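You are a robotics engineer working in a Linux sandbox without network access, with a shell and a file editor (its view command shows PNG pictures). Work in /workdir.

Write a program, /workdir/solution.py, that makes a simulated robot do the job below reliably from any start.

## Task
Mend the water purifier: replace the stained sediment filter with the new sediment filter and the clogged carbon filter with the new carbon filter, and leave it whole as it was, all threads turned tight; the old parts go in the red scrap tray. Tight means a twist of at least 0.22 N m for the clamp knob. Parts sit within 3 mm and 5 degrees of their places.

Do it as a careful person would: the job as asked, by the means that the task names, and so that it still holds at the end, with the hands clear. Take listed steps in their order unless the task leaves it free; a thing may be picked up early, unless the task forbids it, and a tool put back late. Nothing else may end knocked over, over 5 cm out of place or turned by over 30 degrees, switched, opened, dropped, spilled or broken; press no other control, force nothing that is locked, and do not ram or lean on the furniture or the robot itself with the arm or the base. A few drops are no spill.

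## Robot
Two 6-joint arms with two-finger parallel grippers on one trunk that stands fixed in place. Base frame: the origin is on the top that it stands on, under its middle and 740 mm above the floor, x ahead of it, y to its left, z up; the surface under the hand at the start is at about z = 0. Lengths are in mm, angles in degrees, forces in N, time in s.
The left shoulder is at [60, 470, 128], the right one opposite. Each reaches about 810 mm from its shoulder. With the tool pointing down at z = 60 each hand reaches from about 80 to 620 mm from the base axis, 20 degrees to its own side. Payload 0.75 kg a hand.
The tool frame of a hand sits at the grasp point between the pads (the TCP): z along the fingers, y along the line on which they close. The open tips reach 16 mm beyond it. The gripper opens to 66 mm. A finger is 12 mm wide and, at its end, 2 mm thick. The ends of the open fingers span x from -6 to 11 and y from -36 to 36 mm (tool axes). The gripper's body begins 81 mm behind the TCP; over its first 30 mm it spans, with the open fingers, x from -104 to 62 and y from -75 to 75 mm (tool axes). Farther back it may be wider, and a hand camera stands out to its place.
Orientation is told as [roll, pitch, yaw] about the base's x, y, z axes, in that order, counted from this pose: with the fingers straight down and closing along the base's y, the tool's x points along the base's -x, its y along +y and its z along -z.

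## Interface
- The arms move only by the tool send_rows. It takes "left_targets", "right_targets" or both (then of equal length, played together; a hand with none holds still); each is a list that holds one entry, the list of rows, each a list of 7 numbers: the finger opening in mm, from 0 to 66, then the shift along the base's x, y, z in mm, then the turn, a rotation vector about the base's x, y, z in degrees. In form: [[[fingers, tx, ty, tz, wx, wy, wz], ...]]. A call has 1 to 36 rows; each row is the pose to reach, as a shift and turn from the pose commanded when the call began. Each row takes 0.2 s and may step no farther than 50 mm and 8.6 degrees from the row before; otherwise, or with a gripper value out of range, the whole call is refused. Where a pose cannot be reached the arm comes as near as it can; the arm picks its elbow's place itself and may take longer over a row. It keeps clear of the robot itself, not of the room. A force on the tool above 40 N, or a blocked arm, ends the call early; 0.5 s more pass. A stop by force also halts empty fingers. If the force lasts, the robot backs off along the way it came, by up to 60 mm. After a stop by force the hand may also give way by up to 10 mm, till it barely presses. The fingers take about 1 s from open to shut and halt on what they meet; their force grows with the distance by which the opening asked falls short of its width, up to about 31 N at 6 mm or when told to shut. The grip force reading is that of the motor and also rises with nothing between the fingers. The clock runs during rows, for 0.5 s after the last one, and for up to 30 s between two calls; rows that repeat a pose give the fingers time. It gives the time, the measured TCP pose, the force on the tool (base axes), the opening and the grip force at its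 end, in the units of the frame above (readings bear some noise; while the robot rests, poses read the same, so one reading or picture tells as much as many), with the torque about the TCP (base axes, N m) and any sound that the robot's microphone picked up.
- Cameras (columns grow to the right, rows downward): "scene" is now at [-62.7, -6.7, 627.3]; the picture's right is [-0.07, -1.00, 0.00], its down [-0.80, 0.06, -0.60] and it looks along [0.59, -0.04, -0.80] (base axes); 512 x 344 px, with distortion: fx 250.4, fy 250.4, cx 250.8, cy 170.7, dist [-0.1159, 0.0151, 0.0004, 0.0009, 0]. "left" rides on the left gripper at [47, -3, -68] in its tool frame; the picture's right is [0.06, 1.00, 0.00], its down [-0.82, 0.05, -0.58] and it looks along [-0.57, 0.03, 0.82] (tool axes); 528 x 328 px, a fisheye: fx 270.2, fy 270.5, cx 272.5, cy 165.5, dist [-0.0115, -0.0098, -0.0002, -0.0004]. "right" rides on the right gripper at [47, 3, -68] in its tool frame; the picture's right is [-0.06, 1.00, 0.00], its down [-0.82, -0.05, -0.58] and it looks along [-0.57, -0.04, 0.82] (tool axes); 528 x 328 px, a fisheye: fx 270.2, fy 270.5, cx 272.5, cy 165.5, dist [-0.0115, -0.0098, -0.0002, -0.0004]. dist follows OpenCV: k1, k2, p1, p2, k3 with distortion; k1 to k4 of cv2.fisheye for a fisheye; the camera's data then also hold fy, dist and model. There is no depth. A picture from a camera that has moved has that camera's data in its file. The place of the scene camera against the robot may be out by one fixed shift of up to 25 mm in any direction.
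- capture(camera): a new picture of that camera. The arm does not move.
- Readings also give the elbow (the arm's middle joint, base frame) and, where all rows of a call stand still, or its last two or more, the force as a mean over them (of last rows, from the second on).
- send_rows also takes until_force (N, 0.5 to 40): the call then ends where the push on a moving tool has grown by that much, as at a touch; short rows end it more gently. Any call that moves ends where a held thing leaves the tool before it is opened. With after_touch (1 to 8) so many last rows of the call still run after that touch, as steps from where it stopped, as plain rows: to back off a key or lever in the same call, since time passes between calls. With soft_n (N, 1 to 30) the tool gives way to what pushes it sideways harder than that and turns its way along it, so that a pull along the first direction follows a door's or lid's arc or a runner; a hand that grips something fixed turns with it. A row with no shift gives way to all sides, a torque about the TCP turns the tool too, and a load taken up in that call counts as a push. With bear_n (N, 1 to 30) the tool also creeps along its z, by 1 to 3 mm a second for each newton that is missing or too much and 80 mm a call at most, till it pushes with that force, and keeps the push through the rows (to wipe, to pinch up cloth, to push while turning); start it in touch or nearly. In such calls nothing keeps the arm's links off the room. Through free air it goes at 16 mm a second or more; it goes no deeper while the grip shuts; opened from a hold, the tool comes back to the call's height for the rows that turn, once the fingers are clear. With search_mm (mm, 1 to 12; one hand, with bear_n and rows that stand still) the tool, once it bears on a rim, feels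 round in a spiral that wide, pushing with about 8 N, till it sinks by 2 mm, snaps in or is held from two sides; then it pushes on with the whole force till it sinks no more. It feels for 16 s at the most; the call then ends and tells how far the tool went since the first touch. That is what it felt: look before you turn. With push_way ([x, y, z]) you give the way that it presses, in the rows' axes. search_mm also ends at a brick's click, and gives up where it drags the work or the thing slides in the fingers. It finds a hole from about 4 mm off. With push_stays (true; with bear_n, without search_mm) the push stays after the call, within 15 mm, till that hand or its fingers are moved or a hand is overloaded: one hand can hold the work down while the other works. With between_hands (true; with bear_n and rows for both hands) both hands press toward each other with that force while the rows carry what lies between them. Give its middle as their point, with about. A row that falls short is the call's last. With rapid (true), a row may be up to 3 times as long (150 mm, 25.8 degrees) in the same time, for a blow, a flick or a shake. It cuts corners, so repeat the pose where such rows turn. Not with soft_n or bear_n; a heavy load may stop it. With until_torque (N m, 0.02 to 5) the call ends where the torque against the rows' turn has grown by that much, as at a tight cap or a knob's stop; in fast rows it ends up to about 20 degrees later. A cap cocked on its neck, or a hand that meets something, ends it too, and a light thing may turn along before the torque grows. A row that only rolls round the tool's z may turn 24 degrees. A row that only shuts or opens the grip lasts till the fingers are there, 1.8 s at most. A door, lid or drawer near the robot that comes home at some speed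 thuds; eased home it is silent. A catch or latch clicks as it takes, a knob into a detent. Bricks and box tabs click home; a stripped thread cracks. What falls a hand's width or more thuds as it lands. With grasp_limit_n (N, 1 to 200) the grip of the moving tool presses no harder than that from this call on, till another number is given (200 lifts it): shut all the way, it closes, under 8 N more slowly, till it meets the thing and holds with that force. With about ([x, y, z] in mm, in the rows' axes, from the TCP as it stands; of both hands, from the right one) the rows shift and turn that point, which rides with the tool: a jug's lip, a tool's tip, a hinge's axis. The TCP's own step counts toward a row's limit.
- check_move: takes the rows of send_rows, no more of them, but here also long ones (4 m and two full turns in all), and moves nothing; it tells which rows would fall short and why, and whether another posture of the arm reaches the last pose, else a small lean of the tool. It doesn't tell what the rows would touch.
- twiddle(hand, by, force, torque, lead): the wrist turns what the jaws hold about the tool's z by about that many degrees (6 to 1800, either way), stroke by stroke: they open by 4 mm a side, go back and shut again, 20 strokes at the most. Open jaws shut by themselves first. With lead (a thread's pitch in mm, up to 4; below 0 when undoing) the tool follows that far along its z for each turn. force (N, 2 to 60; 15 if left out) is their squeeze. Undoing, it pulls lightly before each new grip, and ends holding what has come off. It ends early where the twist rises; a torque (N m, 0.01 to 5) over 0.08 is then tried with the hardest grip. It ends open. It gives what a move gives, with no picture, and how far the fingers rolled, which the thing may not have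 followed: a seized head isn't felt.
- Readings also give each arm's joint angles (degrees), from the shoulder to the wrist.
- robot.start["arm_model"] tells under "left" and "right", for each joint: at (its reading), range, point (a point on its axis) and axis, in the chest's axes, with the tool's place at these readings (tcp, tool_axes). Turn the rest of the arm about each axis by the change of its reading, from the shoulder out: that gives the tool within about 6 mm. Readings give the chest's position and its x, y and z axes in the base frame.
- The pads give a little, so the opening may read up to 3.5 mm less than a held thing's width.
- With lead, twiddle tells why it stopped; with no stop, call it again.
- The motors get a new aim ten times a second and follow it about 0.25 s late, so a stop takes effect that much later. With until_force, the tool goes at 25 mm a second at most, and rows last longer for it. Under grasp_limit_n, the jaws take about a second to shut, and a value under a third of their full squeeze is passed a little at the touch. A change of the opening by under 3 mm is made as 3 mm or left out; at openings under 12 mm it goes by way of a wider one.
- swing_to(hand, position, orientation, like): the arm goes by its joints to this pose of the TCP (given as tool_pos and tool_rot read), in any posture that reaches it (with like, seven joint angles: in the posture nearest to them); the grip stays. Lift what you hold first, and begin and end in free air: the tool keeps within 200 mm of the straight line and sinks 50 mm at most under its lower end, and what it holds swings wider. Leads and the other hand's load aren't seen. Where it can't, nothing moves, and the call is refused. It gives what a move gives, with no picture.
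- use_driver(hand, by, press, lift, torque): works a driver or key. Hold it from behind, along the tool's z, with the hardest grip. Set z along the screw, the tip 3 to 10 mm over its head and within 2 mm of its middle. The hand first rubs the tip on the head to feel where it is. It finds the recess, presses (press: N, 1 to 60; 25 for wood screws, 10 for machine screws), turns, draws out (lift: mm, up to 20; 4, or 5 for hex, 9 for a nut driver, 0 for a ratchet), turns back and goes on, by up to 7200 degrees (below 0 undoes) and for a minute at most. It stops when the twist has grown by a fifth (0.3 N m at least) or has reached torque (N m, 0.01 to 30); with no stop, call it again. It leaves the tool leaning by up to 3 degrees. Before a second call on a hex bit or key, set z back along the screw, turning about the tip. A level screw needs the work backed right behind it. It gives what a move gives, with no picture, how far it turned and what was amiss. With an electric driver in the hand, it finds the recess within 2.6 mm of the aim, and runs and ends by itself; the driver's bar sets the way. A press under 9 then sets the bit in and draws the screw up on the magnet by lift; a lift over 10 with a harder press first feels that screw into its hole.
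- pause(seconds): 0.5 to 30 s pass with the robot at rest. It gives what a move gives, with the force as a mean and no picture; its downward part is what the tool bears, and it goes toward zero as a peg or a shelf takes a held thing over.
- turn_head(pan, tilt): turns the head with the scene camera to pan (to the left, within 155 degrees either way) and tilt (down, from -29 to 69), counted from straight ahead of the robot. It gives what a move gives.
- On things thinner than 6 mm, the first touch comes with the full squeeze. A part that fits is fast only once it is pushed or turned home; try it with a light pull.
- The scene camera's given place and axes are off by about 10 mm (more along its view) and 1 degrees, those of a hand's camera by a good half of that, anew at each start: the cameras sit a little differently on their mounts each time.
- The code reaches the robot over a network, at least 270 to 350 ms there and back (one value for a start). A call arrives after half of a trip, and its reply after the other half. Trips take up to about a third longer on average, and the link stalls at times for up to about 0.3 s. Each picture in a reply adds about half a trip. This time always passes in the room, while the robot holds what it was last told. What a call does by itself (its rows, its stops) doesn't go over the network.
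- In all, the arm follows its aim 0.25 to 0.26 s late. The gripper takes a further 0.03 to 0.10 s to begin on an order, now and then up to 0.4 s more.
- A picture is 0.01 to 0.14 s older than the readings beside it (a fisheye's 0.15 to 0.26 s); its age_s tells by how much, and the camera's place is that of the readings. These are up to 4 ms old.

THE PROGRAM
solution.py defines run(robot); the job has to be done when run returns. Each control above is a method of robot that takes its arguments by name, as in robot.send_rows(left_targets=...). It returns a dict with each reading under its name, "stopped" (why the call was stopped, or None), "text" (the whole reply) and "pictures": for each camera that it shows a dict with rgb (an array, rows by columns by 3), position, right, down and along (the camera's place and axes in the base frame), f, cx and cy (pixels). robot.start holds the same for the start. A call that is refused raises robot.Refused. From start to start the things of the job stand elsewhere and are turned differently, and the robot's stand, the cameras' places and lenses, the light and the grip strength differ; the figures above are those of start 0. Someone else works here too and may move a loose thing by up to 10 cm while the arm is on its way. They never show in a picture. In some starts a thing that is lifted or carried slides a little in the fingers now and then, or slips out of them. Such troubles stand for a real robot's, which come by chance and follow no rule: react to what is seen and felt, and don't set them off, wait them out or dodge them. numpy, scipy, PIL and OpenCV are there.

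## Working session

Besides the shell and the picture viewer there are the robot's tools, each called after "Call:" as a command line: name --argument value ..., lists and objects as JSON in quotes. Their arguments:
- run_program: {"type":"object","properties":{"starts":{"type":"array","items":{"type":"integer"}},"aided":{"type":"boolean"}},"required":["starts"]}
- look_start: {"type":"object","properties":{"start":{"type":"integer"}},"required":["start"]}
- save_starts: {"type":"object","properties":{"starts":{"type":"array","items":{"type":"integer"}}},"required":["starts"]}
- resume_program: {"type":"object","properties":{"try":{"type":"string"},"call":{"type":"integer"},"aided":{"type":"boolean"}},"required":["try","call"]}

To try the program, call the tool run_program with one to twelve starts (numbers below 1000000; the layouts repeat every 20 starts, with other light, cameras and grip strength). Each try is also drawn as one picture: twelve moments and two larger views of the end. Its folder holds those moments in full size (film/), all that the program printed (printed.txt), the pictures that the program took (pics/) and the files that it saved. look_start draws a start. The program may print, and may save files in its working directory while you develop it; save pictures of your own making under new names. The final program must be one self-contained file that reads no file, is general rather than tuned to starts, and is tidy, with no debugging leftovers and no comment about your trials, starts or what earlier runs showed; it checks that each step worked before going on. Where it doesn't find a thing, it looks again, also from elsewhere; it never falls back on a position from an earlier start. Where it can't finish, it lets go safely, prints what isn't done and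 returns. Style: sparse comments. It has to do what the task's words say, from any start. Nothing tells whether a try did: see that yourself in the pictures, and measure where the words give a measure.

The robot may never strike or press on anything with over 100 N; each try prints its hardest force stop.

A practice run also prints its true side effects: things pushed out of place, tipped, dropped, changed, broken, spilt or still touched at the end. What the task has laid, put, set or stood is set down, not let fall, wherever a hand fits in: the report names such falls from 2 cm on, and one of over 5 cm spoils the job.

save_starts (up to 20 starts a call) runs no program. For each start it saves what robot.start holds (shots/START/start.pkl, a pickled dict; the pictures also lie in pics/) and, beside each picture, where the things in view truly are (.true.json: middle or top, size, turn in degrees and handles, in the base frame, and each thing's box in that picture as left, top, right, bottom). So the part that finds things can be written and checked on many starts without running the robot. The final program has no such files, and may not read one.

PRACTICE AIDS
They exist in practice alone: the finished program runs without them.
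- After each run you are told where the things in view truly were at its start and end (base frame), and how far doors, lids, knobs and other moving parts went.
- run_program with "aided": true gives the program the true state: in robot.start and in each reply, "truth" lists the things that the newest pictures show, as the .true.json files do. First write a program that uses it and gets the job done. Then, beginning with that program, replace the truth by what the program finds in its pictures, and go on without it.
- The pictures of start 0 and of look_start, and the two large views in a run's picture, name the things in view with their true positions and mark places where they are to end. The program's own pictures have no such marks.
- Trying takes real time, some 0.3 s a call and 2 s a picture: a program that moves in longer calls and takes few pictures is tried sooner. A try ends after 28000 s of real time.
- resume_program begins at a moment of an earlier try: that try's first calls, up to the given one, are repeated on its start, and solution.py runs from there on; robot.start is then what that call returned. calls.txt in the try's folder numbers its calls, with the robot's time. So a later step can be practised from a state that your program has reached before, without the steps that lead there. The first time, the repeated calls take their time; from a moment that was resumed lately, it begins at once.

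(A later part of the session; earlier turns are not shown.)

```bash
cd /workdir && cat dev/p3_*.py dev/p4_*.py
```

```text
# ---------------------------------------------------------------- outline fitting

def line(a, b, spacing):
    a, b = np.asarray(a, float), np.asarray(b, float)
    n = max(2, int(norm(b - a) / spacing))
    return a + (b - a) * ((np.arange(n) + 0.5) / n)[:, None], np.tile(unit(b - a), (n, 1))


def stack(edges):
    return tuple(np.vstack(column) for column in zip(*edges))


class Cylinder:
    def __init__(self, radius, z0, z1, at=(0, 0), edges='top side foot', solid=True):
        self.radius, self.z0, self.z1, self.edges, self.solid = radius, z0, z1, edges, solid
        self.at = np.array([*at, 0.0])

    def rim(self, z, n=24):
        a = np.arange(n) * 2 * np.pi / n
        out = np.stack([np.cos(a), np.sin(a), 0 * a], 1)
        return self.at + self.radius * out + Z * z, np.cross(Z, out)

    def corners(self):
        return np.vstack([self.rim(self.z0)[0], self.rim(self.z1)[0]])

    def gap(self, points):
        return norm((points - self.at)[..., :2], axis=-1) - self.radius

    def outline(self, eye):
        n = int(max(12, 2.2 * self.radius))
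        parts = []
        for name, z, facing in (('top', self.z1, 0), ('foot', self.z0, 0), ('back', self.z1, -1), ('front', self.z0, 1), ('front', self.z1, 1)):
            if name in self.edges:
                points, tangents = self.rim(z, n)
                shown = facing * ((points - self.at) * (eye - points))[:, :2].sum(1) >= 0
                parts.append((points[shown], tangents[shown]))
        toward = eye - self.at
        distance = norm(toward[:2])
        if 'side' in self.edges and distance > self.radius + 2:
            for side in (1, -1):
                a = np.arctan2(toward[1], toward[0]) + side * np.arccos(self.radius / distance)
                p = self.at + self.radius * np.array([np.cos(a), np.sin(a), 0])
                parts.append(line(p + Z * self.z0, p + Z * self.z1, 4.0))
        return parts

    def crossing(self, points, rays):
        p, d = (points - self.at)[:, :2], rays[:, :2]
        a, b = (d * d).sum(1) + 1e-9, (p * d).sum(1)
        root = np.sqrt(np.maximum(b * b - a * ((p * p).sum(1) - (self.radius - 0.3) ** 2), 0))
        return (-b - root) / a, (-b + root) / a


class Box:
    def __init__(self, half, z0, z1, at=(0, 0), edges='top side foot', solid=True, chamfer=3.0):
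        self.half, self.z0, self.z1, self.edges, self.solid = np.ones(2) * half, z0, z1, edges, solid
        self.at, self.chamfer = np.array([*at, 0.0]), chamfer

    @property
    def plan(self):
        return self.at + np.array([[1, 1, 0], [-1, 1, 0], [-1, -1, 0], [1, -1, 0]]) * [*self.half, 0]

    def corners(self):
        return np.array([a + (b - a) * s + Z * z for a, b in zip(self.plan, np.roll(self.plan, 1, 0))
                         for s in np.arange(0, 1, 0.1) for z in (self.z0, self.z1)])

    def gap(self, points):
        return norm(np.maximum(np.abs((points - self.at)[..., :2]) - self.half, 0), axis=-1)

    def outline(self, eye):
        parts = []
        for a, b in zip(self.plan, np.roll(self.plan, -1, 0)):
            cut = unit(b - a) * self.chamfer
            for z, name in ((self.z1, 'top'), (self.z0, 'foot')):
                if name in self.edges or (name == 'top' and 'back' in self.edges and np.cross(b - a, eye - a)[2] > 0):
                    parts.append(line(a + cut + Z * z, b - cut + Z * z, 4.0 if name == 'top' else 7.0))
            if 'side' in self.edges:
                parts.append(line(a + Z * self.z0, a + Z * self.z1, 6.0))
        return parts

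    def crossing(self, points, rays):
        p, d = (points - self.at)[:, :2], rays[:, :2] + 1e-9
        a, b = (0.3 - self.half - p) / d, (self.half - 0.3 - p) / d
        return np.minimum(a, b).max(1), np.maximum(a, b).min(1)


class Model:
    """Solids and coloured spots about an origin at the thing's foot. It looks alike after a turn by period.

    The edges of its sole matter only once it has fallen. If hollow, it has too many inside to tell apart.
    """

    def __init__(self, shapes, spots, period, sole=(), hollow=False):
        self.shapes, self.spots, self.period, self.sole, self.hollow = shapes, spots, period, sole, hollow
        self.corners = np.vstack([shape.corners() for shape in shapes])
        self.radius, self.height = norm(self.corners[:, :2], axis=1).max(), self.corners[:, 2].max()
        self.middle = Z * self.height / 2

    def stance(self, foot, lean):
        """The pose in which it rests over a point, leaning by so much."""
        R = rot(Y * lean)
        return pose(foot - R @ self.middle * [1, 1, 0] - Z * (self.corners @ R[2]).min(), R)

    def summit(self, T):
        return np.array([*apply(T, self.middle)[:2], apply(T, self.corners)[:, 2].max()])

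    def whole(self):
        return Model([*self.shapes, *self.sole], self.spots, self.period, hollow=self.hollow)

    def joined(self, other, at):
        shapes = [copy.copy(shape) for shape in other.shapes]
        for shape in shapes:
            shape.at, shape.z0, shape.z1 = shape.at + [*at[:2], 0], shape.z0 + at[2], shape.z1 + at[2]
        return Model(self.shapes + shapes, self.spots + [(tint, points + at) for tint, points in other.spots], self.period)

    def visible(self, points, eye):
        rays = eye - points + 1e-9
        seen = np.ones(len(points), bool)
        for shape in self.shapes:
            if shape.solid:
                first, last = shape.crossing(points, rays)
                low, high = np.sort([(z - points[:, 2]) / rays[:, 2] for z in (shape.z0 + 0.3, shape.z1 - 0.3)], 0)
                seen &= np.maximum(np.maximum(first, low), 0) >= np.minimum(np.minimum(last, high), 1)
        return seen

    def edges(self, eye):
        """Points and tangents of the edges that can be seen from eye."""
        points, tangents = stack(edge for shape in self.shapes for edge in shape.outline(eye))
        seen = self.visible(points, eye)
        return points[seen], tangents[seen]

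    def dots(self, eye):
        """The spots that can be seen from eye, and for each the index of its tint."""
        points = np.vstack([points for _, points in self.spots])
        tints = np.concatenate([[list(TINTS).index(tint)] * len(points) for tint, points in self.spots])
        seen = self.visible(points, eye)
        return points[seen], tints[seen]


def hide(picture, polygon, margin=3):
    mask = np.zeros(picture.clear.shape, np.uint8)
    corners = [np.rint(np.clip(polygon, -2000, 2000)).astype(np.int32)]
    cv2.fillPoly(mask, corners, 1)
    cv2.polylines(mask, corners, True, 1, 2 * margin)
    picture.clear = picture.clear & (mask == 0)


def hide_hull(picture, points):
    hide(picture, cv2.convexHull(picture.project(points).astype(np.float32))[:, 0])


def hide_shapes(picture, shapes, T):
    for shape in shapes:
        hide_hull(picture, apply(T, shape.corners()))


def hide_unchanged(picture, before):
    change = np.log((picture.smooth + 15) / (before.smooth + 15))
    changed = ndimage.binary_opening(norm(change - np.median(change, (0, 1)), axis=-1) > 0.2, np.ones((3, 3)))
    picture.clear = picture.clear & ndimage.binary_dilation(changed, iterations=6)


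def nudged(T, step):
    return T @ pose(step[:3], rot(step[3:]))


def difference(A, B):
    D = inv(A) @ B
    return np.concatenate([D[:3, 3], rotvec(D[:3, :3])])


def refine(picture, edges, T, prior, spread, reaches=(7, 4, 2.5, 2), sign=0):
    """Pull the pose T (camera frame) onto the picture's edges. Gives it, its share of matched edge and their count."""
    weight = 1 / np.asarray(spread, float) ** 2
    for reach in reaches:
        points, tangents = edges(inv(T)[:3, 3])
        uv, normals = picture.outline(apply(T, points), tangents @ T[:3, :3].T)
        shown = picture.shows(uv)
        if shown.sum() < 8:
            return T, 0.0, 0
        points, uv, normals = points[shown], uv[shown], normals[shown]
        offsets, strengths = picture.crossings(uv, normals, reach, sign)
        index = np.arange(len(uv))
        for width in (reach * 0.7, reach * 0.45, reach * 0.3):
            moved = ((picture.project(apply(T, points)) - uv) * normals).sum(1)
            slopes = np.stack([((picture.project(apply(nudged(T, step), points)) - uv) * normals).sum(1) - moved
                               for step in np.eye(6) * 0.05], 1) / 0.05
            gaps = offsets - moved[:, None]
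            votes = strengths / (1 + (gaps / width) ** 2)
            best = votes.argmax(1)
            gap, strength = gaps[index, best], strengths[index, best]
            trust = strength / (1 + (gap / width) ** 2) ** 2 / max(width, 1.0) ** 2
            T = nudged(T, np.linalg.solve(slopes.T @ (slopes * trust[:, None]) + np.diag(weight),
                                          slopes.T @ (trust * gap) - weight * difference(prior, T)))
    matched = np.minimum(strength / 0.45, 1) * np.exp(-0.5 * (gap / 1.0) ** 2)
    return T, matched.mean(), len(matched)


def slide(picture, edges, T, window, keep):
    """The best shifts of the outline across the picture, as (score, pose)."""
    points, tangents = edges(inv(T)[:3, 3])
    placed = apply(T, points)
    uv, normals = picture.outline(placed, tangents @ T[:3, :3].T)
    near = (placed[:, 2] > 0) & (np.abs(uv - np.divide(picture.size, 2)) < np.divide(picture.size, 2) + window).all(1)
    if near.sum() < 8:
        return []
    uv, normals = uv[near], normals[near]
    way = np.rint(np.arctan2(normals[:, 1], normals[:, 0]) / np.pi * 8).astype(int) % 8
    steps = np.arange(-window, window + 1, 2)
    cols, rows = (np.clip(np.rint(uv[:, i, None] + steps).astype(int), 0, picture.size[i] - 1) for i in (0, 1))
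    score = (picture.edge_maps[way[:, None, None], rows[:, :, None], cols[:, None, :]] - 0.2).sum(0) / np.sqrt(len(uv))
    peaks = np.argwhere(score == ndimage.maximum_filter(score, 5))
    middle = np.median(uv, 0)
    found = []
    for r, c in sorted(peaks, key=lambda rc: -score[tuple(rc)])[:keep]:
        turn = align(picture.rays(middle), picture.rays(middle + steps[[c, r]]))
        found.append((score[r, c], pose(R=turn) @ T))
    return found


def steps(limit, step):
    n = int(np.ceil(limit / step - 0.3))
    return np.linspace(-limit, limit, 2 * n + 1) if n > 0 else np.zeros(1)


def sweep(picture, model, camera, guess, radius, lift, turn, keep, edges=True):
    """Try the guess shifted on a grid and turned about the vertical. Gives the best few as (score, pose)."""
    middle, level = apply(guess, model.middle), abs(guess[2, 2]) > 0.999
    grain = (3 if edges else 6) * norm(apply(camera @ guess, Z * model.height)) / picture.focal[0]
    across = steps(radius, grain)
    shifts = np.stack(np.meshgrid(across, across, steps(lift, 2 * grain), indexing='ij'), -1)
    places = middle[:2] + shifts[..., :2]
    inside = ((places > WORK_AREA[0]) & (places < WORK_AREA[1])).all(-1)
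    offsets = (shifts @ camera[:3, :3].T)[..., None, :]
    period, lever = (model.period, model.radius) if level else (360, max(model.radius, model.height / 2))
    poses = [turned(rot(Z * yaw), middle) @ guess
             for yaw in steps(min(turn, period / 2), np.degrees(grain / lever) * (1.5 if edges else 2.5))]
    scores = []
    for T in camera @ poses:
        points, tints = model.dots(inv(T)[:3, 3])
        thin = slice(None, None, len(points) // 50 + 1)
        score = 0.5 * picture.sample(picture.tints, tints[thin], apply(T, points[thin]) + offsets).mean(-1)
        if edges:
            points, tangents = model.edges(inv(T)[:3, 3])
            uv, normals = picture.outline(apply(T, points), tangents @ T[:3, :3].T)
            near = np.flatnonzero((np.abs(uv - picture.centre) < picture.centre + 40).all(1))
            near = near[::len(near) // 130 + 1]
            ways = np.rint(np.arctan2(normals[near, 1], normals[near, 0]) / np.pi * 8).astype(int) % 8
            score += picture.sample(picture.edge_maps, ways, apply(T, points[near]) + offsets).sum(-1) / max(len(near), 30)
        score *= inside
        scores.append(ndimage.gaussian_filter(score, 0 if edges else 1))
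    scores = np.array(scores)
    peaks = np.argwhere(scores == ndimage.maximum_filter(scores, 5))
    return [(scores[tuple(i)], shifted(poses[i[0]], shifts[tuple(i[1:])]))
            for i in peaks[np.argsort(-scores[tuple(peaks.T)])[:keep]]]


Fit = collections.namedtuple('Fit', 'pose share tint')


def judge(picture, model, guess, spread, reaches=(5, 3.5, 2.5, 2)):
    """Refine a guess in the camera frame. Gives the pose and the shares of matched edge and tint."""
    T, share, count = refine(picture, model.edges, guess, guess, spread, reaches)
    points, tints = model.dots(inv(T)[:3, 3])
    shown = picture.shows(picture.project(apply(T, points)))
    tint = picture.sample(picture.tints, tints[shown], apply(T, points[shown])).mean() if shown.sum() > 2 else 0.0
    return Fit(T, share * min(count / 30, 1), tint)


def merit(fit):
    return fit.share + 0.5 * fit.tint


def suited(picture, model, T):
    return picture.warmth() if model.hollow and inv(T)[2, 3] < 0 else picture


def locate(picture, model, camera, guess, radius, lift, turn, lean):
    """Search a picture for a thing near a guess. Gives the best fit."""
    picture = suited(picture, model, camera @ guess)
    guesses = [guess]
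    near = 25 * norm(apply(camera @ guess, Z * model.height)) / picture.focal[0]
    if radius > near:
        guesses = [T for _, T in sweep(picture, model, camera, guess, radius, 0, turn, 3, edges=False)] + guesses
    starts = [start for T in guesses for start in sweep(picture, model, camera, T, min(radius, near), lift, turn, 2)]
    spread = [15, 15, lift + 1, lean, lean, max(lean, 5) if model.period else 0.01]
    reaches = (9, 6, 4, 2.5, 2) if lean > 5 else (5, 3.5, 2.5, 2)
    return max((judge(picture, model, camera @ T, spread, reaches) for _, T in sorted(starts, key=lambda start: -start[0])[:4]), key=merit)


def scour(picture, model, camera, guess, radius, lift):
    """Try a stance everywhere round a guess, turned every way. Gives a few (credit, pose); more matched edge earns more."""
    picture = suited(picture, model, camera @ guess)
    size = max(model.radius, model.height / 2) * picture.focal[0] / norm(apply(camera @ guess, model.middle))
    small = picture.shrunk(min(24 / size, 1))
    spread = [10, 10, 10, 6, 6, 6] if model.period else [10, 10, 10, 3, 3, 0.01]
    for _, T in sweep(small, model, camera, guess, radius, lift, 180, 3):
        T, share, tint = judge(picture, model, judge(small, model, camera @ T, spread).pose, spread)
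        uv = picture.project(apply(T, model.edges(inv(T)[:3, 3])[0]))
        shown = picture.shows(np.unique(np.rint(uv * 14 / size), axis=0) * size / 14)
        yield (share - 0.4) * shown.sum() / np.sqrt(100 * len(shown)) + 0.5 * tint, inv(camera) @ T


TIP_NEAR, TIP_FAR = np.array([8.69, 0.1, 16.08]), np.array([-1.49, -0.04, 15.91])
FINGER_INSIDE, FINGER_OUTSIDE = np.array([-0.364, 0.101, -1]), np.array([0.18, 0.509, -1])


def finger_outline(opening):
    parts = [line(TIP_NEAR + 20 * FINGER_OUTSIDE, TIP_NEAR + 1.5 * FINGER_OUTSIDE, 1.5),
             line(TIP_NEAR - X, TIP_FAR + X, 1.0),
             line(TIP_FAR + 1.5 * FINGER_INSIDE, TIP_FAR + 45 * FINGER_INSIDE, 2.5)]
    points, tangents = stack(parts)
    points = points + Y * opening / 2
    return np.vstack([points, points * [1, -1, 1]]), np.vstack([tangents, tangents * [-1, 1, -1]])


def hide_fingers(picture, tool, opening):
    knuckle = TIP_NEAR + 19 * FINGER_OUTSIDE
    path = [knuckle + Y * 250, knuckle + Y * 60, knuckle, TIP_NEAR, TIP_FAR, TIP_FAR + 80 * FINGER_INSIDE]
    points = np.vstack([np.linspace(a, b, 8) for a, b in zip(path, path[1:])]) + Y * opening / 2
    for side in (1, -1):
        uv = picture.project(apply(tool, points * [1, side, 1]))
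        border = picture.centre[0] + side * 400
        hide(picture, np.vstack([uv, [uv[-1, 0], 400], [border, 400], [border, uv[0, 1]]]))


def find_fingers(picture, nominal, opening):
    """The tool's true pose in its camera's frame, from the fingers' outline."""
    edges = lambda eye: finger_outline(opening)
    nominal = nominal @ pose(X * 2.7)
    guesses = [shifted(nominal, Z * depth) for depth in (-14, -7, 0, 7, 14)]
    starts = sorted((s for guess in guesses for s in slide(picture, edges, guess, 36, 2)), key=lambda s: -s[0])
    fits = [refine(picture, edges, pose(T[:3, 3], nominal[:3, :3]), nominal, [5, 5, 7, 0.3, 0.3, 0.4], sign=-1)
            for _, T in starts[:4]]
    return max(fits, key=lambda fit: fit[1])[:2]


# ---------------------------------------------------------------- the parts

def circle(radius, z, n=8):
    return Cylinder(radius, z, z).rim(z, n)[0]


def square(half, z):
    return np.array([[x, y, z] for x in (-half, 0, half) for y in (-half, 0, half) if x or y], float)


def ring(radius, z):
    return Cylinder(radius, z, z, edges='top', solid=False)


def filter_model(tint):
    spots = np.vstack([circle(5, 100, 4), circle(12, 100), *(circle(22, z, 5) for z in (35, 60))])
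    return Model([Cylinder(22, 0, 96, edges='side foot back'), Cylinder(19.25, 96, 100, edges='top'),
                  *(ring(22, z) for z in (74, 86))], [(tint, spots)], 0, [ring(22, z) for z in (14, 26)])


def tray_model(tint, height):
    spots = np.vstack([square(30, 4), square(58, 4), Box(70, 0, height - 3).corners()[1::2]])
    return Model([Box(75, 0, height, edges='top', solid=False, chamfer=16)], [(tint, spots)], 90)


SOCKETS = {'sediment': np.array([-38.0, -38, 26]), 'carbon': np.array([38.0, -38, 26]),
           'membrane': np.array([38.0, 38, 26]), 'mineral': np.array([-38.0, 38, 26])}
COVER = Model([Box(75, 0, 56.5), Cylinder(17, 63, 76.25, edges='top side')],
              [('blue', np.vstack([circle(4, 78, 4), circle(11, 78, 12)])),
               ('white', np.vstack([square(35, 56.5), square(66, 56.5), square(75, 28), square(35, 0), square(70, 0)]))], 90, hollow=True)
COVER_OUTLINE = Model([Box(74.6, 0, 53.5, edges='back side foot')], [], 90)
HEAD = Model([Box(70, 7, 13, edges='top foot'), Cylinder(20.5, 13, 33), ring(4.6, 33),
              *(Cylinder(27.75, 0, 7, at[:2], '', False) for at in SOCKETS.values())],
             [('grey', np.vstack([circle(14, 33, 4), *(square(half, z) for half in (45, 64) for z in (7, 13))]))], 90,
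             [ring(4.6, 7), *(Cylinder(radius, 0, 7, at[:2], edges, False) for at in SOCKETS.values()
                              for radius, edges in ((27.75, 'front'), (23, 'back')))])
KNOB = Model([Cylinder(18, 4, 21, edges='top side'), ring(4.2, 21), Cylinder(11, 0, 4, edges='')],
             [('dark', np.vstack([circle(7, 21, 5), circle(13, 21, 10), circle(18, 12), circle(14, 4)]))], 0,
             [ring(18, 4), ring(4.2, 0), Cylinder(11, 0, 4, edges='front')])

HEAD_SEAT, KNOB_SEAT, COVER_SEAT = Z * 119, Z * 152, Z * 125
PITCH, THREAD, SWEEP, TWIST = 1.25, 7.5, 330.0, 0.3
BASE = Box(74.5, 0, 26, edges='top', chamfer=8)
TAP, TAP_ANYWHERE = Box((32, 14), 0, 125, (100, 0), '', False), Cylinder(131, 0, 125, (0, 0), '', False)
ROD = Cylinder(4, 26, 164.5, edges='top side')
CLOSED_BODY = Model([BASE, TAP_ANYWHERE, ROD, Box(56, 26, 126, edges='')], [('white', square(69, 26))], 90)
STRIPPED_BODY = Model([*CLOSED_BODY.shapes[:3], *(Cylinder(22, 26, 126, at[:2], 'top') for at in SOCKETS.values())],
                      CLOSED_BODY.spots, 90)
OPEN_BODY = Model([BASE, TAP, ROD, *(Cylinder(27.75, 26, 37.5, at[:2], edges='top') for at in SOCKETS.values())],
                  [('white', square(69, 26))], 360)
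OPEN_BODY = OPEN_BODY.joined(filter_model('green'), SOCKETS['membrane']).joined(filter_model('pink'), SOCKETS['mineral'])

ROBOT = [Cylinder(55, 0, 700), *(Cylinder(72, 0, 700, at[:2]) for at in SHOULDER.values())]


PAD = np.array([2.5, 0, 13])


def holding(point, yaw, tilt):
    """The tool pose with the pads at a point."""
    return pose(point, pointing(yaw, tilt)) @ pose(-PAD)


YAWS = np.arange(0, 360, 15)
TURNS = np.array([upright(0, 0, 0, yaw) for yaw in YAWS])
HOLDS = np.array([[holding((0, 0, 0), yaw, tilt) for tilt in range(-40, 53, 4)] for yaw in YAWS])
FLIP = pose(R=rot(X * 180))


class Grip:
    """Tool poses, in a thing's frame, that put the pads where it is width across. Drawn back by over, the hand is clear."""

    def __init__(self, holds, width, over):
        self.holds, self.width, self.over = holds, width, over
        self.opening = np.clip(width + 20, 40, 66)


def under_grip(point, width, over):
    """A grip from below, on any of four sides, that closes toward the thing's axis."""
    across = [upright(*point, heading(point) + way) @ FLIP for way in (90, -90)]
    return Grip(np.array([turn @ T @ HOLDS[0, 4:17] for turn in TURNS[::6] for T in across]), width, over)


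class Thing:
    """Something on the table. The pads take it at the height contact; depth frees it from its seat.

    When it is astray it may have fallen and lean by about one of leans.
    """

    def __init__(self, name, own, contact=0, width=0, depth=0, leans=(0, 90), under=None):
        self.name, self.own, self.contact, self.depth, self.leans = name, own, contact, depth, leans
        self.top, self.under = Grip(pose(Z * contact) @ HOLDS, width, own.height - contact), under
        self.pose, self.astray = upright(300, 0), False
        self.parts, self.views = {}, {}

    @property
    def model(self):
        if self.astray:
            return self.own.whole()
        return functools.reduce(lambda model, part: model.joined(part.own, self.parts[part][:3, 3]), self.parts, self.own)

    @property
    def summit(self):
        return self.model.summit(self.pose)
```

```bash
cd /workdir && cat dev/p0_head.py dev/p5_hand.py
```

```text
"""Replace the sediment and carbon filters of the water purifier.

Poses are 4 x 4 matrices in mm; angles are in degrees. The arms' readings are too coarse for this
job, so every part is measured in the hand's camera by fitting its outline to the picture.
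"""
import collections
import copy
import functools
import itertools

import cv2
import numpy as np
from scipy import ndimage
from scipy.optimize import least_squares
from scipy.spatial.transform import Rotation

# ---------------------------------------------------------------- the hands

LENS = np.array([47.0, 0, -68])
SIGHT = rot(-Y * 22) @ Z
SLACK = 12.0
AWKWARD = 60.0
MEETING = np.array([260.0, 0, 330])


class Trouble(Exception):
    pass


def jaws(opening):
    return np.array([(x, side * (opening / 2 + y), 16 - back) for back in range(0, 90, 14) for side in (1, -1)
                     for x in (-3 - 0.36 * back, 10 + 0.18 * back) for y in (0, min(3 + back / 2, 42))])


def hull(opening):
    """Points on the outside of the fingers, the gripper's body and the camera, in the tool frame."""
    body = itertools.product(np.linspace(-104, 62, 7), np.linspace(-75, 75, 7), [-81])
    return np.array([*jaws(opening), *body, *itertools.product((35, 66), (-20, 0, 20), [-60])])


class Hand:
    """One arm. Its pose is the reading, corrected by what its camera has shown of level things."""

    def __init__(self, robot, name, readings):
        self.robot, self.name, self.readings = robot, name, readings
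        self.side = 1 if name == 'left' else -1
        self.opening = 66.0
        self.held, self.grip, self.grasp = None, None, np.eye(4)
        self.skew = np.eye(3)
        self.rise = 0.0
        self.aim = DOWN if norm(rotvec(DOWN @ self.reading[:3, :3].T)) < 3 else self.reading[:3, :3]
        self.mount = inv(Picture(robot.start['pictures'][name]).pose) @ self.reading

    def read(self, key):
        return np.asarray(self.readings[f'{self.name}_{key}'], float)

    def call(self, control, **arguments):
        reply = getattr(self.robot, control)(**arguments)
        self.readings.update(reply)
        return reply

    @property
    def reading(self):
        return pose(self.read('tool_pos'), Rotation.from_euler('xyz', self.read('tool_rot'), degrees=True).as_matrix() @ DOWN)

    @property
    def width(self):
        return float(self.read('gripper_width'))

    @property
    def spin(self):
        """The wrist's roll about the tool's z."""
        return -self.side * self.read('joint angles')[6]

    @property
    def outside(self):
        """Points on the hand and its load, in the tool frame."""
        load = [shape.corners() * [share, share, 1] for shape in self.held.own.shapes for share in (1, 0.6, 0.2)]
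        return np.vstack([hull(self.width), apply(self.grasp, np.vstack(load))])

    def about_wrist(self, T, skew, rise):
        wrist = T[:3, 3] - T[:3, 2] * WRIST_TO_TCP
        swing = rot(Z * bearing(self.name, wrist))
        R = swing @ skew @ swing.T @ T[:3, :3]
        return pose(wrist + R[:, 2] * WRIST_TO_TCP + Z * rise, R)

    @property
    def pose(self):
        return self.about_wrist(self.reading, self.skew, self.rise)

    def level(self, seen, height):
        """Correct the pose by a level thing at a known height, seen at this pose in the tool frame."""
        T = self.reading
        swing = rot(Z * bearing(self.name, T[:3, 3] - T[:3, 2] * WRIST_TO_TCP))
        self.skew = swing.T @ align((T @ seen)[:3, 2], Z) @ swing
        self.rise += height - (self.pose @ seen)[2, 3]

    def send(self, path, **options):
        """Play tool poses as rows. The command keeps the lead that it now has over the reading."""
        now = self.reading
        swing = rot(Z * bearing(self.name, now[:3, 3]))
        lead = swing.T @ self.aim @ now[:3, :3].T @ swing
        rows = []
        for T in path:
            T = self.about_wrist(T, self.skew.T, -self.rise)
            swing = rot(Z * bearing(self.name, T[:3, 3]))
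            aim = swing @ lead @ swing.T @ T[:3, :3]
            turn = rotvec(aim @ self.aim.T)
            if rows and norm(turn) > 1 and norm(turn - rows[-1][4:]) > 180:
                turn = turn - 360 * unit(turn)
            rows.append([self.opening, *(T[:3, 3] - now[:3, 3]), *turn])
        reply = self.call('send_rows', **{f'{self.name}_targets': [np.round(rows, 3).tolist()]}, **options)
        now = self.reading
        if 'now the measured' in (reply['stopped'] or ''):
            aim = now[:3, :3]
        elif reply['stopped'] or norm(rotvec(aim @ now[:3, :3].T)) > 4:
            aim = swing @ lead @ swing.T @ now[:3, :3]
        self.aim = aim
        if self.held and ('left the tool' in (reply['stopped'] or '') or self.width < max(self.grip.width - 12, 2.5)):
            thing, self.held = self.held, None
            thing.pose, thing.astray = self.pose @ self.grasp, True
            raise Trouble(f'the {thing.name} slipped out of the fingers')
        return reply

    def roll(self, target, by, climb=0.0, rate=20.0, **options):
        """Turn about the tool's own axis, starting from the pose target."""
        n = int(np.ceil(abs(by) / rate))
        shares = [*(np.arange(1, n + 1) / n), 1.0]
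        return self.send([shifted(target, Z * climb * s) @ pose(R=rot(Z * by * s)) for s in shares], **options)

    def way(self, stations, step):
        """Rows through these poses, slower at both ends."""
        legs = list(zip([self.pose, *stations], stations))
        turn = lambda A, B: 5 * max(norm(difference(between(self.name, A, B, s), between(self.name, A, B, s + 0.2))[3:]) for s in (0, 0.8))
        marks = np.cumsum([0] + [max(norm(B[:3, 3] - A[:3, 3]) / step, turn(A, B) / 7, 0.01) for A, B in legs])
        n = int(np.ceil(1.3 * marks[-1]))
        shares = np.arange(1, n + 1) / n
        places = np.interp(shares - 0.3 * np.sin(2 * np.pi * shares) / (2 * np.pi), marks / marks[-1], range(len(marks)))
        return [between(self.name, *legs[int(at)], at % 1) for at in np.minimum(places, len(legs) - 1e-6)]

    def shaken(self, path, sizes):
        """The path with each joint shaken a little, which frees it from its friction."""
        shakes = np.outer(sizes * (-1) ** np.arange(len(path)), [1, 1, -1, 1, -1, 1])
        angles = [joints(self.name, T) for T in path]
        return [T @ inv(tool_at(self.name, q)) @ tool_at(self.name, q + shake) for T, q, shake in zip(path, angles, shakes)]

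    def go(self, target, step=25.0, shake=False, via=()):
        path = self.way([*via, target], step) + (self.shaken([target] * 12, np.linspace(0.9, 0.1, 12)) if shake else []) + [target]
        while path:
            if self.send(path[:36])['stopped']:
                raise Trouble(f'the {self.name} hand met something')
            path = self.way(path[36:37], step) + path[37:] if path[36:] else []

    def settle(self, target, within, tries, step=25.0):
        for _ in range(tries):
            off = target[:3, 3] - self.pose[:3, 3]
            if norm(off * [1, 1, 0.25]) < within and norm(difference(self.pose, target)[3:]) < within:
                break
            self.go(shifted(target, -Z * np.clip(0.25 * off[2], -2, 2)), step, shake=True)

    def fingers(self, opening):
        self.opening = float(opening)
        return self.send([self.pose] * 3)

    def release(self):
        grip, self.held, self.grip = self.grip, None, None
        self.fingers(grip.opening)
        self.go(self.pose @ pose(-Z * (grip.over + 25)), 8)

    def reachable(self, T):
        """The pose, drawn back toward the shoulder as far as the arm's span asks."""
        back = -(rot(Z * bearing(self.name, T[:3, 3])) @ X)
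        for _ in range(60):
            if slack(self.name, T) > SLACK / 2:
                break
            T = shifted(T, 5 * back)
        return T

    def travel(self, target, height):
        """Up to a safe height, across, and down to the target."""
        start = self.pose
        for T in (shifted(T, Z * max(height - T[2, 3], 0)) for T in (start, target)):
            if min(norm(difference(T, end)) for end in (start, target)) > 8:
                self.go(self.reachable(T), 32)
        self.go(target, 32 if target[2, 3] > height - 8 else 20)

    def tilt_for(self, point, yaw):
        """The least tilt with which the pads reach a point."""
        for tilt in range(50):
            if slack(self.name, holding(point, yaw, tilt)) > SLACK:
                return tilt
        return 90

    def viewpoint(self, point, distance):
        for tilt in range(0 if norm((point - SHOULDER[self.name])[:2]) > 190 else -24, 60, 2):
            R = pointing(bearing(self.name, point), tilt)
            T = pose(point - R @ (LENS + distance * SIGHT), R)
            if slack(self.name, T) > SLACK:
                break
        return T

    def picture(self):
        picture = Picture(self.robot.capture(camera=self.name)['pictures'][self.name])
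        hide_fingers(picture, self.mount, self.width)
        return picture

    def calibrate(self):
        picture = Picture(self.robot.capture(camera=self.name)['pictures'][self.name])
        self.mount, share = find_fingers(picture, inv(picture.pose) @ self.reading, self.width)
        return share

    def measure(self, picture, thing, guess, radius, lift, turn):
        model, camera = thing.model, self.mount @ inv(self.pose)
        if not thing.astray:
            return locate(picture, model, camera, guess, radius, lift, turn, 4 if model.period and not self.held else 1.5)
        middle = apply(guess, model.middle)
        facing = turned(align(Z, inv(camera)[:3, 3] - middle), middle)
        return locate(picture, model, camera @ facing, inv(facing) @ guess, radius, lift, turn, 8)

    def look(self, thing, radius=12, lift=6, turn=4, picture=None):
        """Measure a thing near its last place. Tells whether it is there."""
        picture = picture or self.picture()
        if self.held:
            hide_shapes(picture, self.held.own.shapes, self.mount @ self.grasp)
        T, share, tint = self.measure(picture, thing, thing.pose, radius, lift, turn)
        seen = inv(self.mount) @ T
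        found = share > (0.5 if tint > 0.45 else 0.68) and (thing.astray or lean_of(self.pose @ seen) < 8)
        if found and thing.astray:
            thing.pose = self.pose @ seen
        elif found:
            self.adopt(thing, seen)
        return found

    def adopt(self, thing, seen):
        """Note where a standing thing is, given its pose in the tool frame."""
        self.level(seen, thing.pose[2, 3])
        T = self.pose @ seen
        thing.pose = upright(*T[:3, 3], yaw_of(T))
        thing.views[self.name] = thing.pose, self.skew, self.rise

    def recall(self, thing):
        """Take up again what this hand last measured at a thing."""
        if self.name in thing.views:
            thing.pose, self.skew, self.rise = thing.views[self.name]

    def inspect(self, picture=None):
        """Measure how the held thing sits in the fingers. Tells whether it could be seen."""
        picture = picture or self.picture()
        model = self.held.own
        guesses = [self.mount @ pose(PAD + Z * slid) @ pose(R=rot(Y * swing)) @ pose(-PAD) @ self.grasp
                   for slid in (0, 5) for swing in (0, -4, 4)]
        spread = [5, 5, 8, 6, 6, 6 if model.period else 0.01]
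        T, share, count = max((refine(picture, model.edges, guess, guess, spread) for guess in guesses), key=lambda fit: fit[1])
        if share > 0.45:
            self.grasp = inv(self.mount) @ T
        return share > 0.45
```

```bash
cd /workdir && cat dev/p6_job.py
```

```text
# ---------------------------------------------------------------- the table

class Table:
    """What stands where, and how the hands move things about."""

    def __init__(self, robot):
        self.robot = robot
        readings = dict(robot.start)
        self.hands = {name: Hand(robot, name, readings) for name in SHOULDER}
        self.purifier = Thing('purifier', CLOSED_BODY)
        self.standing, self.reserved, self.seats = [self.purifier], [], {}
        self.scene_shift, self.gaze, self.before = np.zeros(3), (0, 0), None

    # ------------------------------------------------------------ finding things

    def scene(self):
        picture = Picture(self.robot.capture(camera='scene')['pictures']['scene'])
        picture.pose = shifted(picture.pose, self.scene_shift)
        return picture

    def face(self, pan, tilt):
        if norm(np.subtract(self.gaze, (pan, tilt))) > 0.1:
            self.robot.turn_head(pan=float(pan), tilt=float(tilt))
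            self.gaze = pan, tilt

    def spot(self, picture, thing, radius, lift=0):
        """Search the scene camera's picture for a thing. Gives its pose, or None."""
        T, share, tint = locate(picture, thing.model, inv(picture.pose), thing.pose, radius, lift, 180, 1)
        if share < 0.45 or tint < 0.4:
            return None
        T, eye = picture.pose @ T, picture.pose[:3, 3]
        top = apply(T, Z * thing.model.height)
        level = eye + (top - eye) * (thing.pose[2, 3] + thing.model.height - eye[2]) / (top[2] - eye[2])
        turn = wrap(yaw_of(T) - yaw_of(thing.pose), thing.model.period or 1)
        thing.pose = upright(*level[:2], thing.pose[2, 3], yaw_of(thing.pose) + turn)
        thing.views = {}
        return T

    def find(self, thing, radius=130):
        """Look for a thing with the scene camera, from several directions if need be."""
        self.clear()
        pan = np.clip(heading(thing.pose[:2, 3] + [60, 0]), -70, 70)
        for turn, reach in ((None, radius), ((pan, 62), radius), ((pan / 2, 50), 480), ((35, 62), 480), ((-35, 62), 480)):
            if turn:
                self.face(*turn)
            if self.spot(self.scene(), thing, reach) is not None:
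                return
        thing.astray = thing in self.seats
        raise Trouble(f'the {thing.name} is not to be seen')

    def view(self, hand, point, distance):
        """Bring a hand's camera over a point; farther off, if something is in the way."""
        self.clear(hand)
        while self.room(apply(hand.viewpoint(point, distance), hull(66))) < 25:
            distance += 15
        hand.opening = 66
        hand.travel(hand.viewpoint(point, distance), self.headroom(hand))

    def sight(self, hand, thing):
        """Go and look at a thing from some way off; find it anew if it is not there."""
        hand.recall(self.purifier if thing.astray else thing)
        for distance in (190, 230, 160):
            self.view(hand, thing.summit, distance)
            if hand.look(thing, 55, 15, 8):
                return
            if not thing.astray:
                self.find(thing)
        thing.astray = thing in self.seats
        raise Trouble(f'the {hand.name} hand cannot make out the {thing.name}')

    def nearest(self, point):
        return min(self.hands.values(), key=lambda hand: norm(point - SHOULDER[hand.name]))

    def overview(self):
        self.clear()
        self.face(0, 62)
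        return self.scene()

    def hunt(self, picture, camera, thing, place, radius, lift):
        """How a thing may lie round a place, on the table or on the purifier, as (credit, pose); the likeliest first."""
        model, seat = thing.model, (self.purifier.pose @ self.seats[thing])[:3, 3]
        grounds = [(place * [1, 1, 0], radius, lift, thing.leans)]
        if norm((seat - place)[:2]) < radius + 60:
            grounds.append((seat, 90, 20, [0] if model.period else thing.leans))
        found = []
        for foot, radius, lift, leans in grounds:
            bare = copy.copy(picture)
            for other in [] if model.period and foot is seat else self.standing:
                hide_shapes(bare, [shape for shape in other.model.shapes if shape.solid and shape.z1 > foot[2] + 10], camera @ other.pose)
            bare = picture.altered(tints=np.where(bare.clear, picture.tints, 0.35))
            found += [fit for lean in leans for fit in scour(bare, model, camera, model.stance(foot, lean), radius, lift)]
        return sorted(found, key=lambda fit: -fit[0])

    def haunts(self, thing):
        """Where to look for a stray thing: where the scene has changed, where it was lost, and behind the purifier."""
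        picture, purifier = self.overview(), self.purifier.summit
        hide_unchanged(picture, self.before)
        seen = [thing.own.summit(T) for credit, T in self.hunt(picture, inv(picture.pose), thing, thing.summit, 350, 0) if credit > 0.4]
        lost = np.array([*thing.summit[:2], min(thing.summit[2], purifier[2] if norm((thing.summit - purifier)[:2]) < 100 else 50)])
        points = [*seen[:1], lost, (purifier + 125 * unit(purifier - picture.pose[:3, 3] * [1, 1, 0] - Z * purifier[2])) * [1, 1, 0], *seen[1:]]
        for _ in range(5):
            if points:
                yield points[0]
                points = [point for point in points if norm(point - points[0]) > 70]

    def search(self, thing):
        """Find a stray thing, however it lies. Close looks decide between the likely places and stances."""
        best = 0.5, None
        for point in self.haunts(thing):
            hand = self.nearest(point)
            hand.recall(self.purifier)
            self.view(hand, point, 210)
            best = max(best, self.hunt(hand.picture(), hand.mount @ inv(hand.pose), thing, point, 80, 22)[0], key=lambda fit: fit[0])
            if best[0] > 0.8:
                break
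        if best[1] is None:
            raise Trouble(f'the {thing.name} is not to be found')
        thing.pose = best[1]

    # ------------------------------------------------------------ room

    def headroom(self, hand):
        """The TCP's height at which the hand and its load pass over everything."""
        return (hand.grasp[2, 3] if hand.held else 16) + self.purifier.model.height + 25

    def clear(self, but=None):
        for hand in self.hands.values():
            rest = np.array([250, hand.side * 400, 300])
            if hand is not but and norm(hand.pose[:3, 3] - rest) > 40:
                R = rot(-Z * bearing(hand.name, hand.pose[:3, 3])) @ hand.pose[:3, :3] if hand.held else DOWN
                hand.travel(pose(rest, rot(Z * bearing(hand.name, rest)) @ R), self.headroom(hand))

    def gaps(self, points, but=None):
        """For each solid on the table, the points' level distances from it and the height of its top."""
        for thing in self.standing:
            shapes = [(thing.pose, shape) for shape in thing.own.shapes if thing is not but]
            shapes += [(thing.pose @ at, shape) for part, at in thing.parts.items() if part is not but for shape in part.own.shapes]
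            for T, shape in shapes:
                yield np.maximum(shape.gap(apply(inv(T), points)), 0), T[2, 3] + shape.z1

    def room(self, points, but=None):
        return np.min([np.hypot(gap, np.maximum(points[..., 2] - top, 0)).min(-1) for gap, top in self.gaps(points, but)], 0)

    def costs(self, hand, thing, tools):
        """How awkward it is to hold a thing in each of these tool poses. Over AWKWARD it cannot be done."""
        outside = hull(thing.top.opening)
        points = outside @ tools[:, :3, :3].transpose(0, 2, 1) + tools[:, None, :3, 3]
        room = np.min([self.room(points, thing), *(shape.gap(points).min(1) for shape in ROBOT)], 0)
        angles = np.array([joints(hand.name, T) for T in tools])
        spin = np.abs([spin_of(hand.name, T) for T in tools])
        lean = np.degrees(np.arccos(np.clip(-tools[:, 2, 2], -1, 1)))
        faults = [5 * (3 - room), 3 * (np.minimum(0.15 * norm(outside - PAD, axis=1), 12) - points[..., 2]).max(1),
                  np.maximum(JOINT_RANGE[0] - angles, angles - JOINT_RANGE[1]).max(1), lean - 55, (spin - 75) / 20,
                  [SLACK - slack(hand.name, shifted(T, Z * 30)) for T in tools]]
        return np.maximum(20 - room, 0) + 0.08 * spin + 0.4 * lean + 3 * np.maximum(faults, 0).sum(0)

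    def hold_costs(self, hand, thing, place, grip=None):
        tools = place @ (grip or thing.top).holds
        return self.costs(hand, thing, tools.reshape(-1, 4, 4)).reshape(tools.shape[:2])

    def turn_costs(self, thing):
        """A round thing may be set down turned by any of TURNS; a square one by quarters, but rather not."""
        return np.where(YAWS % 90, np.inf, 6 * (YAWS > 0)) if thing.own.period else 0 * YAWS

    def choose(self, hand, thing, goal):
        """The best way to take a thing, as (cost, grip, tool pose in its frame): from below, or so as to suit a goal."""
        grip = thing.under if goal is None else thing.top
        costs = self.hold_costs(hand, thing, self.pose_of(thing), grip)
        if goal is not None:
            there = self.hold_costs(hand, thing, goal)
            there = np.min([np.roll(there, -i, 0) + cost for i, cost in enumerate(self.turn_costs(thing))], 0)
            costs = 0.85 * np.maximum(costs, there) + 0.15 * np.minimum(costs, there)
        return costs.min(), grip, grip.holds[np.unravel_index(costs.argmin(), costs.shape)]

    def facing(self, hand, place):
        """The turn with which the held thing is best brought to a place."""
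        return TURNS[np.argmin(self.costs(hand, hand.held, place @ TURNS @ inv(hand.grasp)) + self.turn_costs(hand.held))]

    def best_hand(self, thing, place):
        return min(self.hands.values(), key=lambda hand: self.hold_costs(hand, thing, place).min())

    def free_places(self, thing, hands):
        """Places on the table near the robot and in reach of these hands, and their merits; the roomiest first."""
        ways = circle(1, 0, 36)[:, :2]
        outlines = [apply(other.pose, other.own.corners) for other in self.standing + self.reserved if other is not thing]
        outlines += [shape.corners() for shape in ROBOT]
        bounds = [(outline[:, :2] @ ways.T).max(0) for outline in outlines]
        places = np.array([(x, y) for x in range(20, 360, 10) for y in range(-400, 401, 10)], float)
        reach = np.array([norm(places - SHOULDER[hand.name][:2], axis=1) for hand in hands])
        strain = np.interp(reach, [120, 240, 560, 610, 900], [120, 0, 0, 12, 600]).sum(0) + 0.03 * places[:, 0]
        if len(set(hands)) > 1:
            strain += np.maximum(150 - norm(places, axis=1), 0)
        spans = [(apply(turn, thing.own.shapes[0].corners())[:, :2] @ ways.T).min(0) for turn in TURNS]
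        room = np.array([np.min([(places @ ways.T + span - bound).max(1) for bound in bounds], 0) for span in spans])
        merits = np.minimum(room, (45 if thing.own.period else 60) + room / 10) - strain - 1000 * (room < 10)
        if room.max() < 10:
            raise Trouble(f'there is no room to put the {thing.name} down')
        ranks = np.unique(np.geomspace(1, 6000, 900).astype(int))
        turns, spots = np.unravel_index(np.argsort(-merits, None)[ranks], merits.shape)
        return np.array([upright(*places[i], 0, YAWS[k]) for k, i in zip(turns, spots)]), merits[turns, spots]

    def carry(self, hand, target):
        """Take the load to a tool pose, low over the table but clear of all that stands on it."""
        start, outside = hand.pose, hand.outside
        shares = np.linspace(0, 1, 31)
        straight = np.array([between(hand.name, start, target, s) for s in shares])
        aside = unit(np.cross(Z, (target - start)[:3, 3]))
        routes = []
        for bulge in range(-180, 181, 30):
            way = straight.copy()
            way[:, :3, 3] = (way[:, :3, 3] + np.outer(np.sin(np.pi * shares), aside * bulge)) * [1, 1, 0]
            points = outside @ way[:, :3, :3].transpose(0, 2, 1) + way[:, None, :3, 3]
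            ground = np.max([top * (gap < 20) for gap, top in self.gaps(points)], 0)
            floor = (ground + 20 - points[..., 2]).max(1)
            floor[[0, -1]] = np.maximum(floor[[0, -1]], [start[2, 3], target[2, 3]])
            run = np.cumsum([0, *norm(np.diff(way[:, :3, 3], axis=0), axis=1)])
            way[:, 2, 3] = (floor - 1.3 * np.abs(run[:, None] - run)).max(1)
            trespass = np.maximum(35 - np.min([shape.gap(points).min(1) for shape in ROBOT], 0), 0)
            trespass += np.maximum(way[:, 0, 3] - max(start[0, 3], target[0, 3]) - 15, 0) + np.maximum(-way[:, 0, 3], 0)
            trespass += [max(SLACK / 2 - slack(hand.name, T), 0) / 4 for T in way]
            routes.append((run[-1] * (100 + (way[:, 2, 3] + points[..., 2].min(1)).mean()) / 100 + 2 * trespass.sum(), way))
        way = min(routes, key=lambda route: route[0])[1]
        hand.go(target, 30, via=[hand.reachable(T) for T in way])

    # ------------------------------------------------------------ taking and putting

    def host(self, thing):
        return next((other for other in self.standing if thing in other.parts), thing)

    def pose_of(self, thing):
        host = self.host(thing)
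        return host.pose @ host.parts.get(thing, np.eye(4))

    def close_in(self, hand, thing, grip, hold):
        """Bring the open fingers round a thing, measuring on the way."""
        target = lambda: self.pose_of(thing) @ hold
        hand.grip, hand.opening = grip, grip.opening
        first = target() @ pose(-Z * (grip.over + 28))
        hand.go(first, 20, via=[hand.reachable(shifted(first, Z * np.clip(hand.pose[2, 3] - first[2, 3], 0, 60)))])
        for _ in range(4):
            if not hand.look(self.host(thing), 18, 8, 5):
                raise Trouble(f'the {thing.name} is not where it was seen')
            if grip.width < 15:  # a wall leaves the fingers room enough, and cannot be measured from nearer
                return hand.settle(target(), 2, 2, step=10)
            above = target() @ pose(-Z * (grip.over + 15))
            if norm(difference(above, hand.pose)[:2]) < 2.5:
                break
            hand.settle(above, 1.5, 2)
        for _ in range(4):
            hand.settle(target(), 1.1, 3, step=8)
            if not hand.look(self.host(thing), 6, 4, 2):
                raise Trouble(f'the {thing.name} is not where it was seen')
            if norm((target() - hand.pose)[:2, 3]) < 2.4 and abs((target() - hand.pose)[2, 3]) < 4.4:
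                return
        raise Trouble(f'the {hand.name} hand does not get to the {thing.name}')

    def seize(self, hand, thing, hold):
        hand.fingers(0)
        if abs(hand.width - hand.grip.width) > 4.5:
            raise Trouble(f'the fingers did not close on the {thing.name}')
        thing.pose = self.pose_of(thing)
        grasp = inv(hand.pose) @ thing.pose
        hand.held, hand.grasp = thing, shifted(grasp, -Y * apply(grasp @ hold, PAD)[1])
        self.forget(thing)

    def forget(self, thing):
        self.host(thing).parts.pop(thing, None)
        self.standing = [other for other in self.standing if other is not thing]
        thing.views = {}

    def lift(self, hand, by):
        hand.go(shifted(hand.pose, Z * by), 7)

    def set_down(self, hand, place):
        thing = hand.held
        self.carry(hand, shifted(place, Z * 30) @ inv(hand.grasp))
        hand.inspect()
        hand.go(shifted(place, Z * 16) @ inv(hand.grasp), 8)
        before, left = np.inf, self.bear(hand, place, 11)
        while before - left > 1.5 and left > -15:
            before, left = left, self.bear(hand, place, 6)
        if left > 15:
            raise Trouble(f'the {thing.name} does not come down')
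        T = hand.pose @ hand.grasp
        hand.rise += place[2, 3] - T[2, 3]
        thing.pose, thing.astray = upright(*T[:2, 3], place[2, 3], yaw_of(T)), hand.grip is thing.under
        self.standing.append(thing)
        hand.release()
        hand.look(thing)

    def park(self, hand, *others):
        """Set the load down on a free place, where the other hands can reach it too."""
        places, merits = self.free_places(hand.held, [hand, *others])
        places = places @ hand.held.own.stance(np.zeros(3), 180 if hand.grip is hand.held.under else 0)
        self.set_down(hand, places[np.argmax(merits - self.costs(hand, hand.held, places @ inv(hand.grasp)))])

    def pick(self, hand, thing, goal):
        """Take a thing up in a way that suits the place where it is to go."""
        self.sight(hand, self.host(thing))
        cost, grip, hold = self.choose(hand, thing, goal)
        if cost > AWKWARD:
            raise Trouble(f'the {hand.name} hand has no way to take the {thing.name}')
        self.close_in(hand, thing, grip, hold)
        self.seize(hand, thing, hold)
        self.extract(hand)

    def extract(self, hand):
        """Lift the load clear of where it stands; a filter is also drawn out from among the others."""
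        foot = (hand.pose @ hand.grasp - self.purifier.pose)[:3, 3]
        inside = norm(foot[:2]) < 70
        self.lift(hand, hand.held.depth if inside else 24)
        if inside and foot[2] < 70:
            hand.go(shifted(hand.pose, foot * [0.8, 0.8, 0]), 15)

    def put_aside(self, hand, thing, *others):
        self.pick(hand, thing, self.free_places(thing, [hand, *others])[0][0])
        self.park(hand, *others)

    def fetch(self, hand, thing, goal):
        """Get a thing into a hand that is to bring it to the goal. If it stands badly for that, it is moved first."""
        other = self.best_hand(thing, self.pose_of(thing))
        apart = max(self.hold_costs(other, thing, self.pose_of(thing)).min(), self.hold_costs(hand, thing, goal).min())
        if self.choose(hand, thing, goal)[0] > min(apart + (14 if thing.own.period else 6), AWKWARD):
            self.put_aside(other, thing, hand)
        self.pick(hand, thing, goal)

    def bear(self, hand, seat, rows, force=3, stir=0.0, twist=0.0, **options):
        """Let the load sink onto what is under it, stirring and twisting it if asked. Gives its height over the seat."""
        start = hand.pose
        middle = (start @ hand.grasp)[:3, 3]
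        path = []
        for i in range(rows):
            size = np.sin(np.pi * (i + 1) / rows)
            aside = rot(Z * 55 * i) @ X * stir * size
            path.append(shifted(turned(rot(Z * twist * size * np.sin(0.6 * i)), middle) @ start, aside))
        hand.send(path, bear_n=force, push_way=[0, 0, -1], **options)
        return (hand.pose @ hand.grasp)[2, 3] - seat[2, 3]

    def sink(self, hand, seat, rim):
        """Ease the load down into its seat. If it misses the way in, it stops rim above it. Tells whether it went home."""
        left = (hand.pose @ hand.grasp)[2, 3] - seat[2, 3]
        left, searched = self.bear(hand, seat, min(int(left / 2.2) + 3, 30)), False
        for _ in range(5):
            if left < min(rim / 2, 4):
                return True
            before, left = left, self.bear(hand, seat, 20, 5, 2.5, 4 if left < 12 and hand.held.own.period else 0)
            if before - left < 1.5 and left > min(rim / 2, 4):
                if searched or left < rim - 4:
                    return False
                left, searched = self.bear(hand, seat, 3, 4, search_mm=6), True
                hand.send([hand.pose] * 6, soft_n=2)
        return False


    # ------------------------------------------------------------ mishaps

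    def hand_over(self, giver):
        """Pass a thing that is held from below to the other hand, which takes it by its top. Gives that hand."""
        thing, taker = giver.held, self.hands[OTHER[giver.name]]
        level = pose(R=align(-Z, -giver.side * Y) @ DOWN)
        self.carry(giver, shifted(level, MEETING - apply(level @ giver.grasp, thing.own.middle)))
        thing.pose = giver.pose @ giver.grasp
        target = holding(apply(thing.pose, Z * thing.contact), heading(-thing.pose[:3, 2]), 66)
        hold = inv(thing.pose) @ target
        taker.recall(self.purifier)
        taker.go(target @ pose(-Z * 110))
        if not any(taker.look(thing, radius, 25, 15) for radius in (18, 55)):
            raise Trouble(f'the {taker.name} hand cannot make out the {thing.name}')
        self.close_in(taker, thing, thing.top, hold)
        self.seize(taker, thing, hold)
        giver.release()
        self.clear(taker)
        return taker

    def rescue(self, thing):
        """Find a stray thing and stand it on a free place. One without an underside to grip may stand on either end."""
        self.forget(thing)
        self.search(thing)
        upturned = thing.under and lean_of(thing.pose) > 125
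        ends = [thing.pose] + [thing.pose @ pose(Z * thing.own.height) @ FLIP] * (not thing.under)
        options = []
        for hand, thing.pose in itertools.product(self.hands.values(), ends):
            goal = None if upturned else self.free_places(thing, [hand])[0][0]
            options.append((self.choose(hand, thing, goal)[0], hand, thing.pose, goal))
        _, hand, thing.pose, goal = min(options, key=lambda option: option[0])
        self.pick(hand, thing, goal)
        self.park(self.hand_over(hand) if upturned else hand)

    def free_hands(self):
        """Draw the empty hands back, and put down what the others hold."""
        for hand in sorted(self.hands.values(), key=lambda hand: bool(hand.held)):
            if hand.held:
                self.extract(hand)
                self.park(hand)
            elif hand.grip:
                hand.release()
            self.clear(self.hands[OTHER[hand.name]])
```

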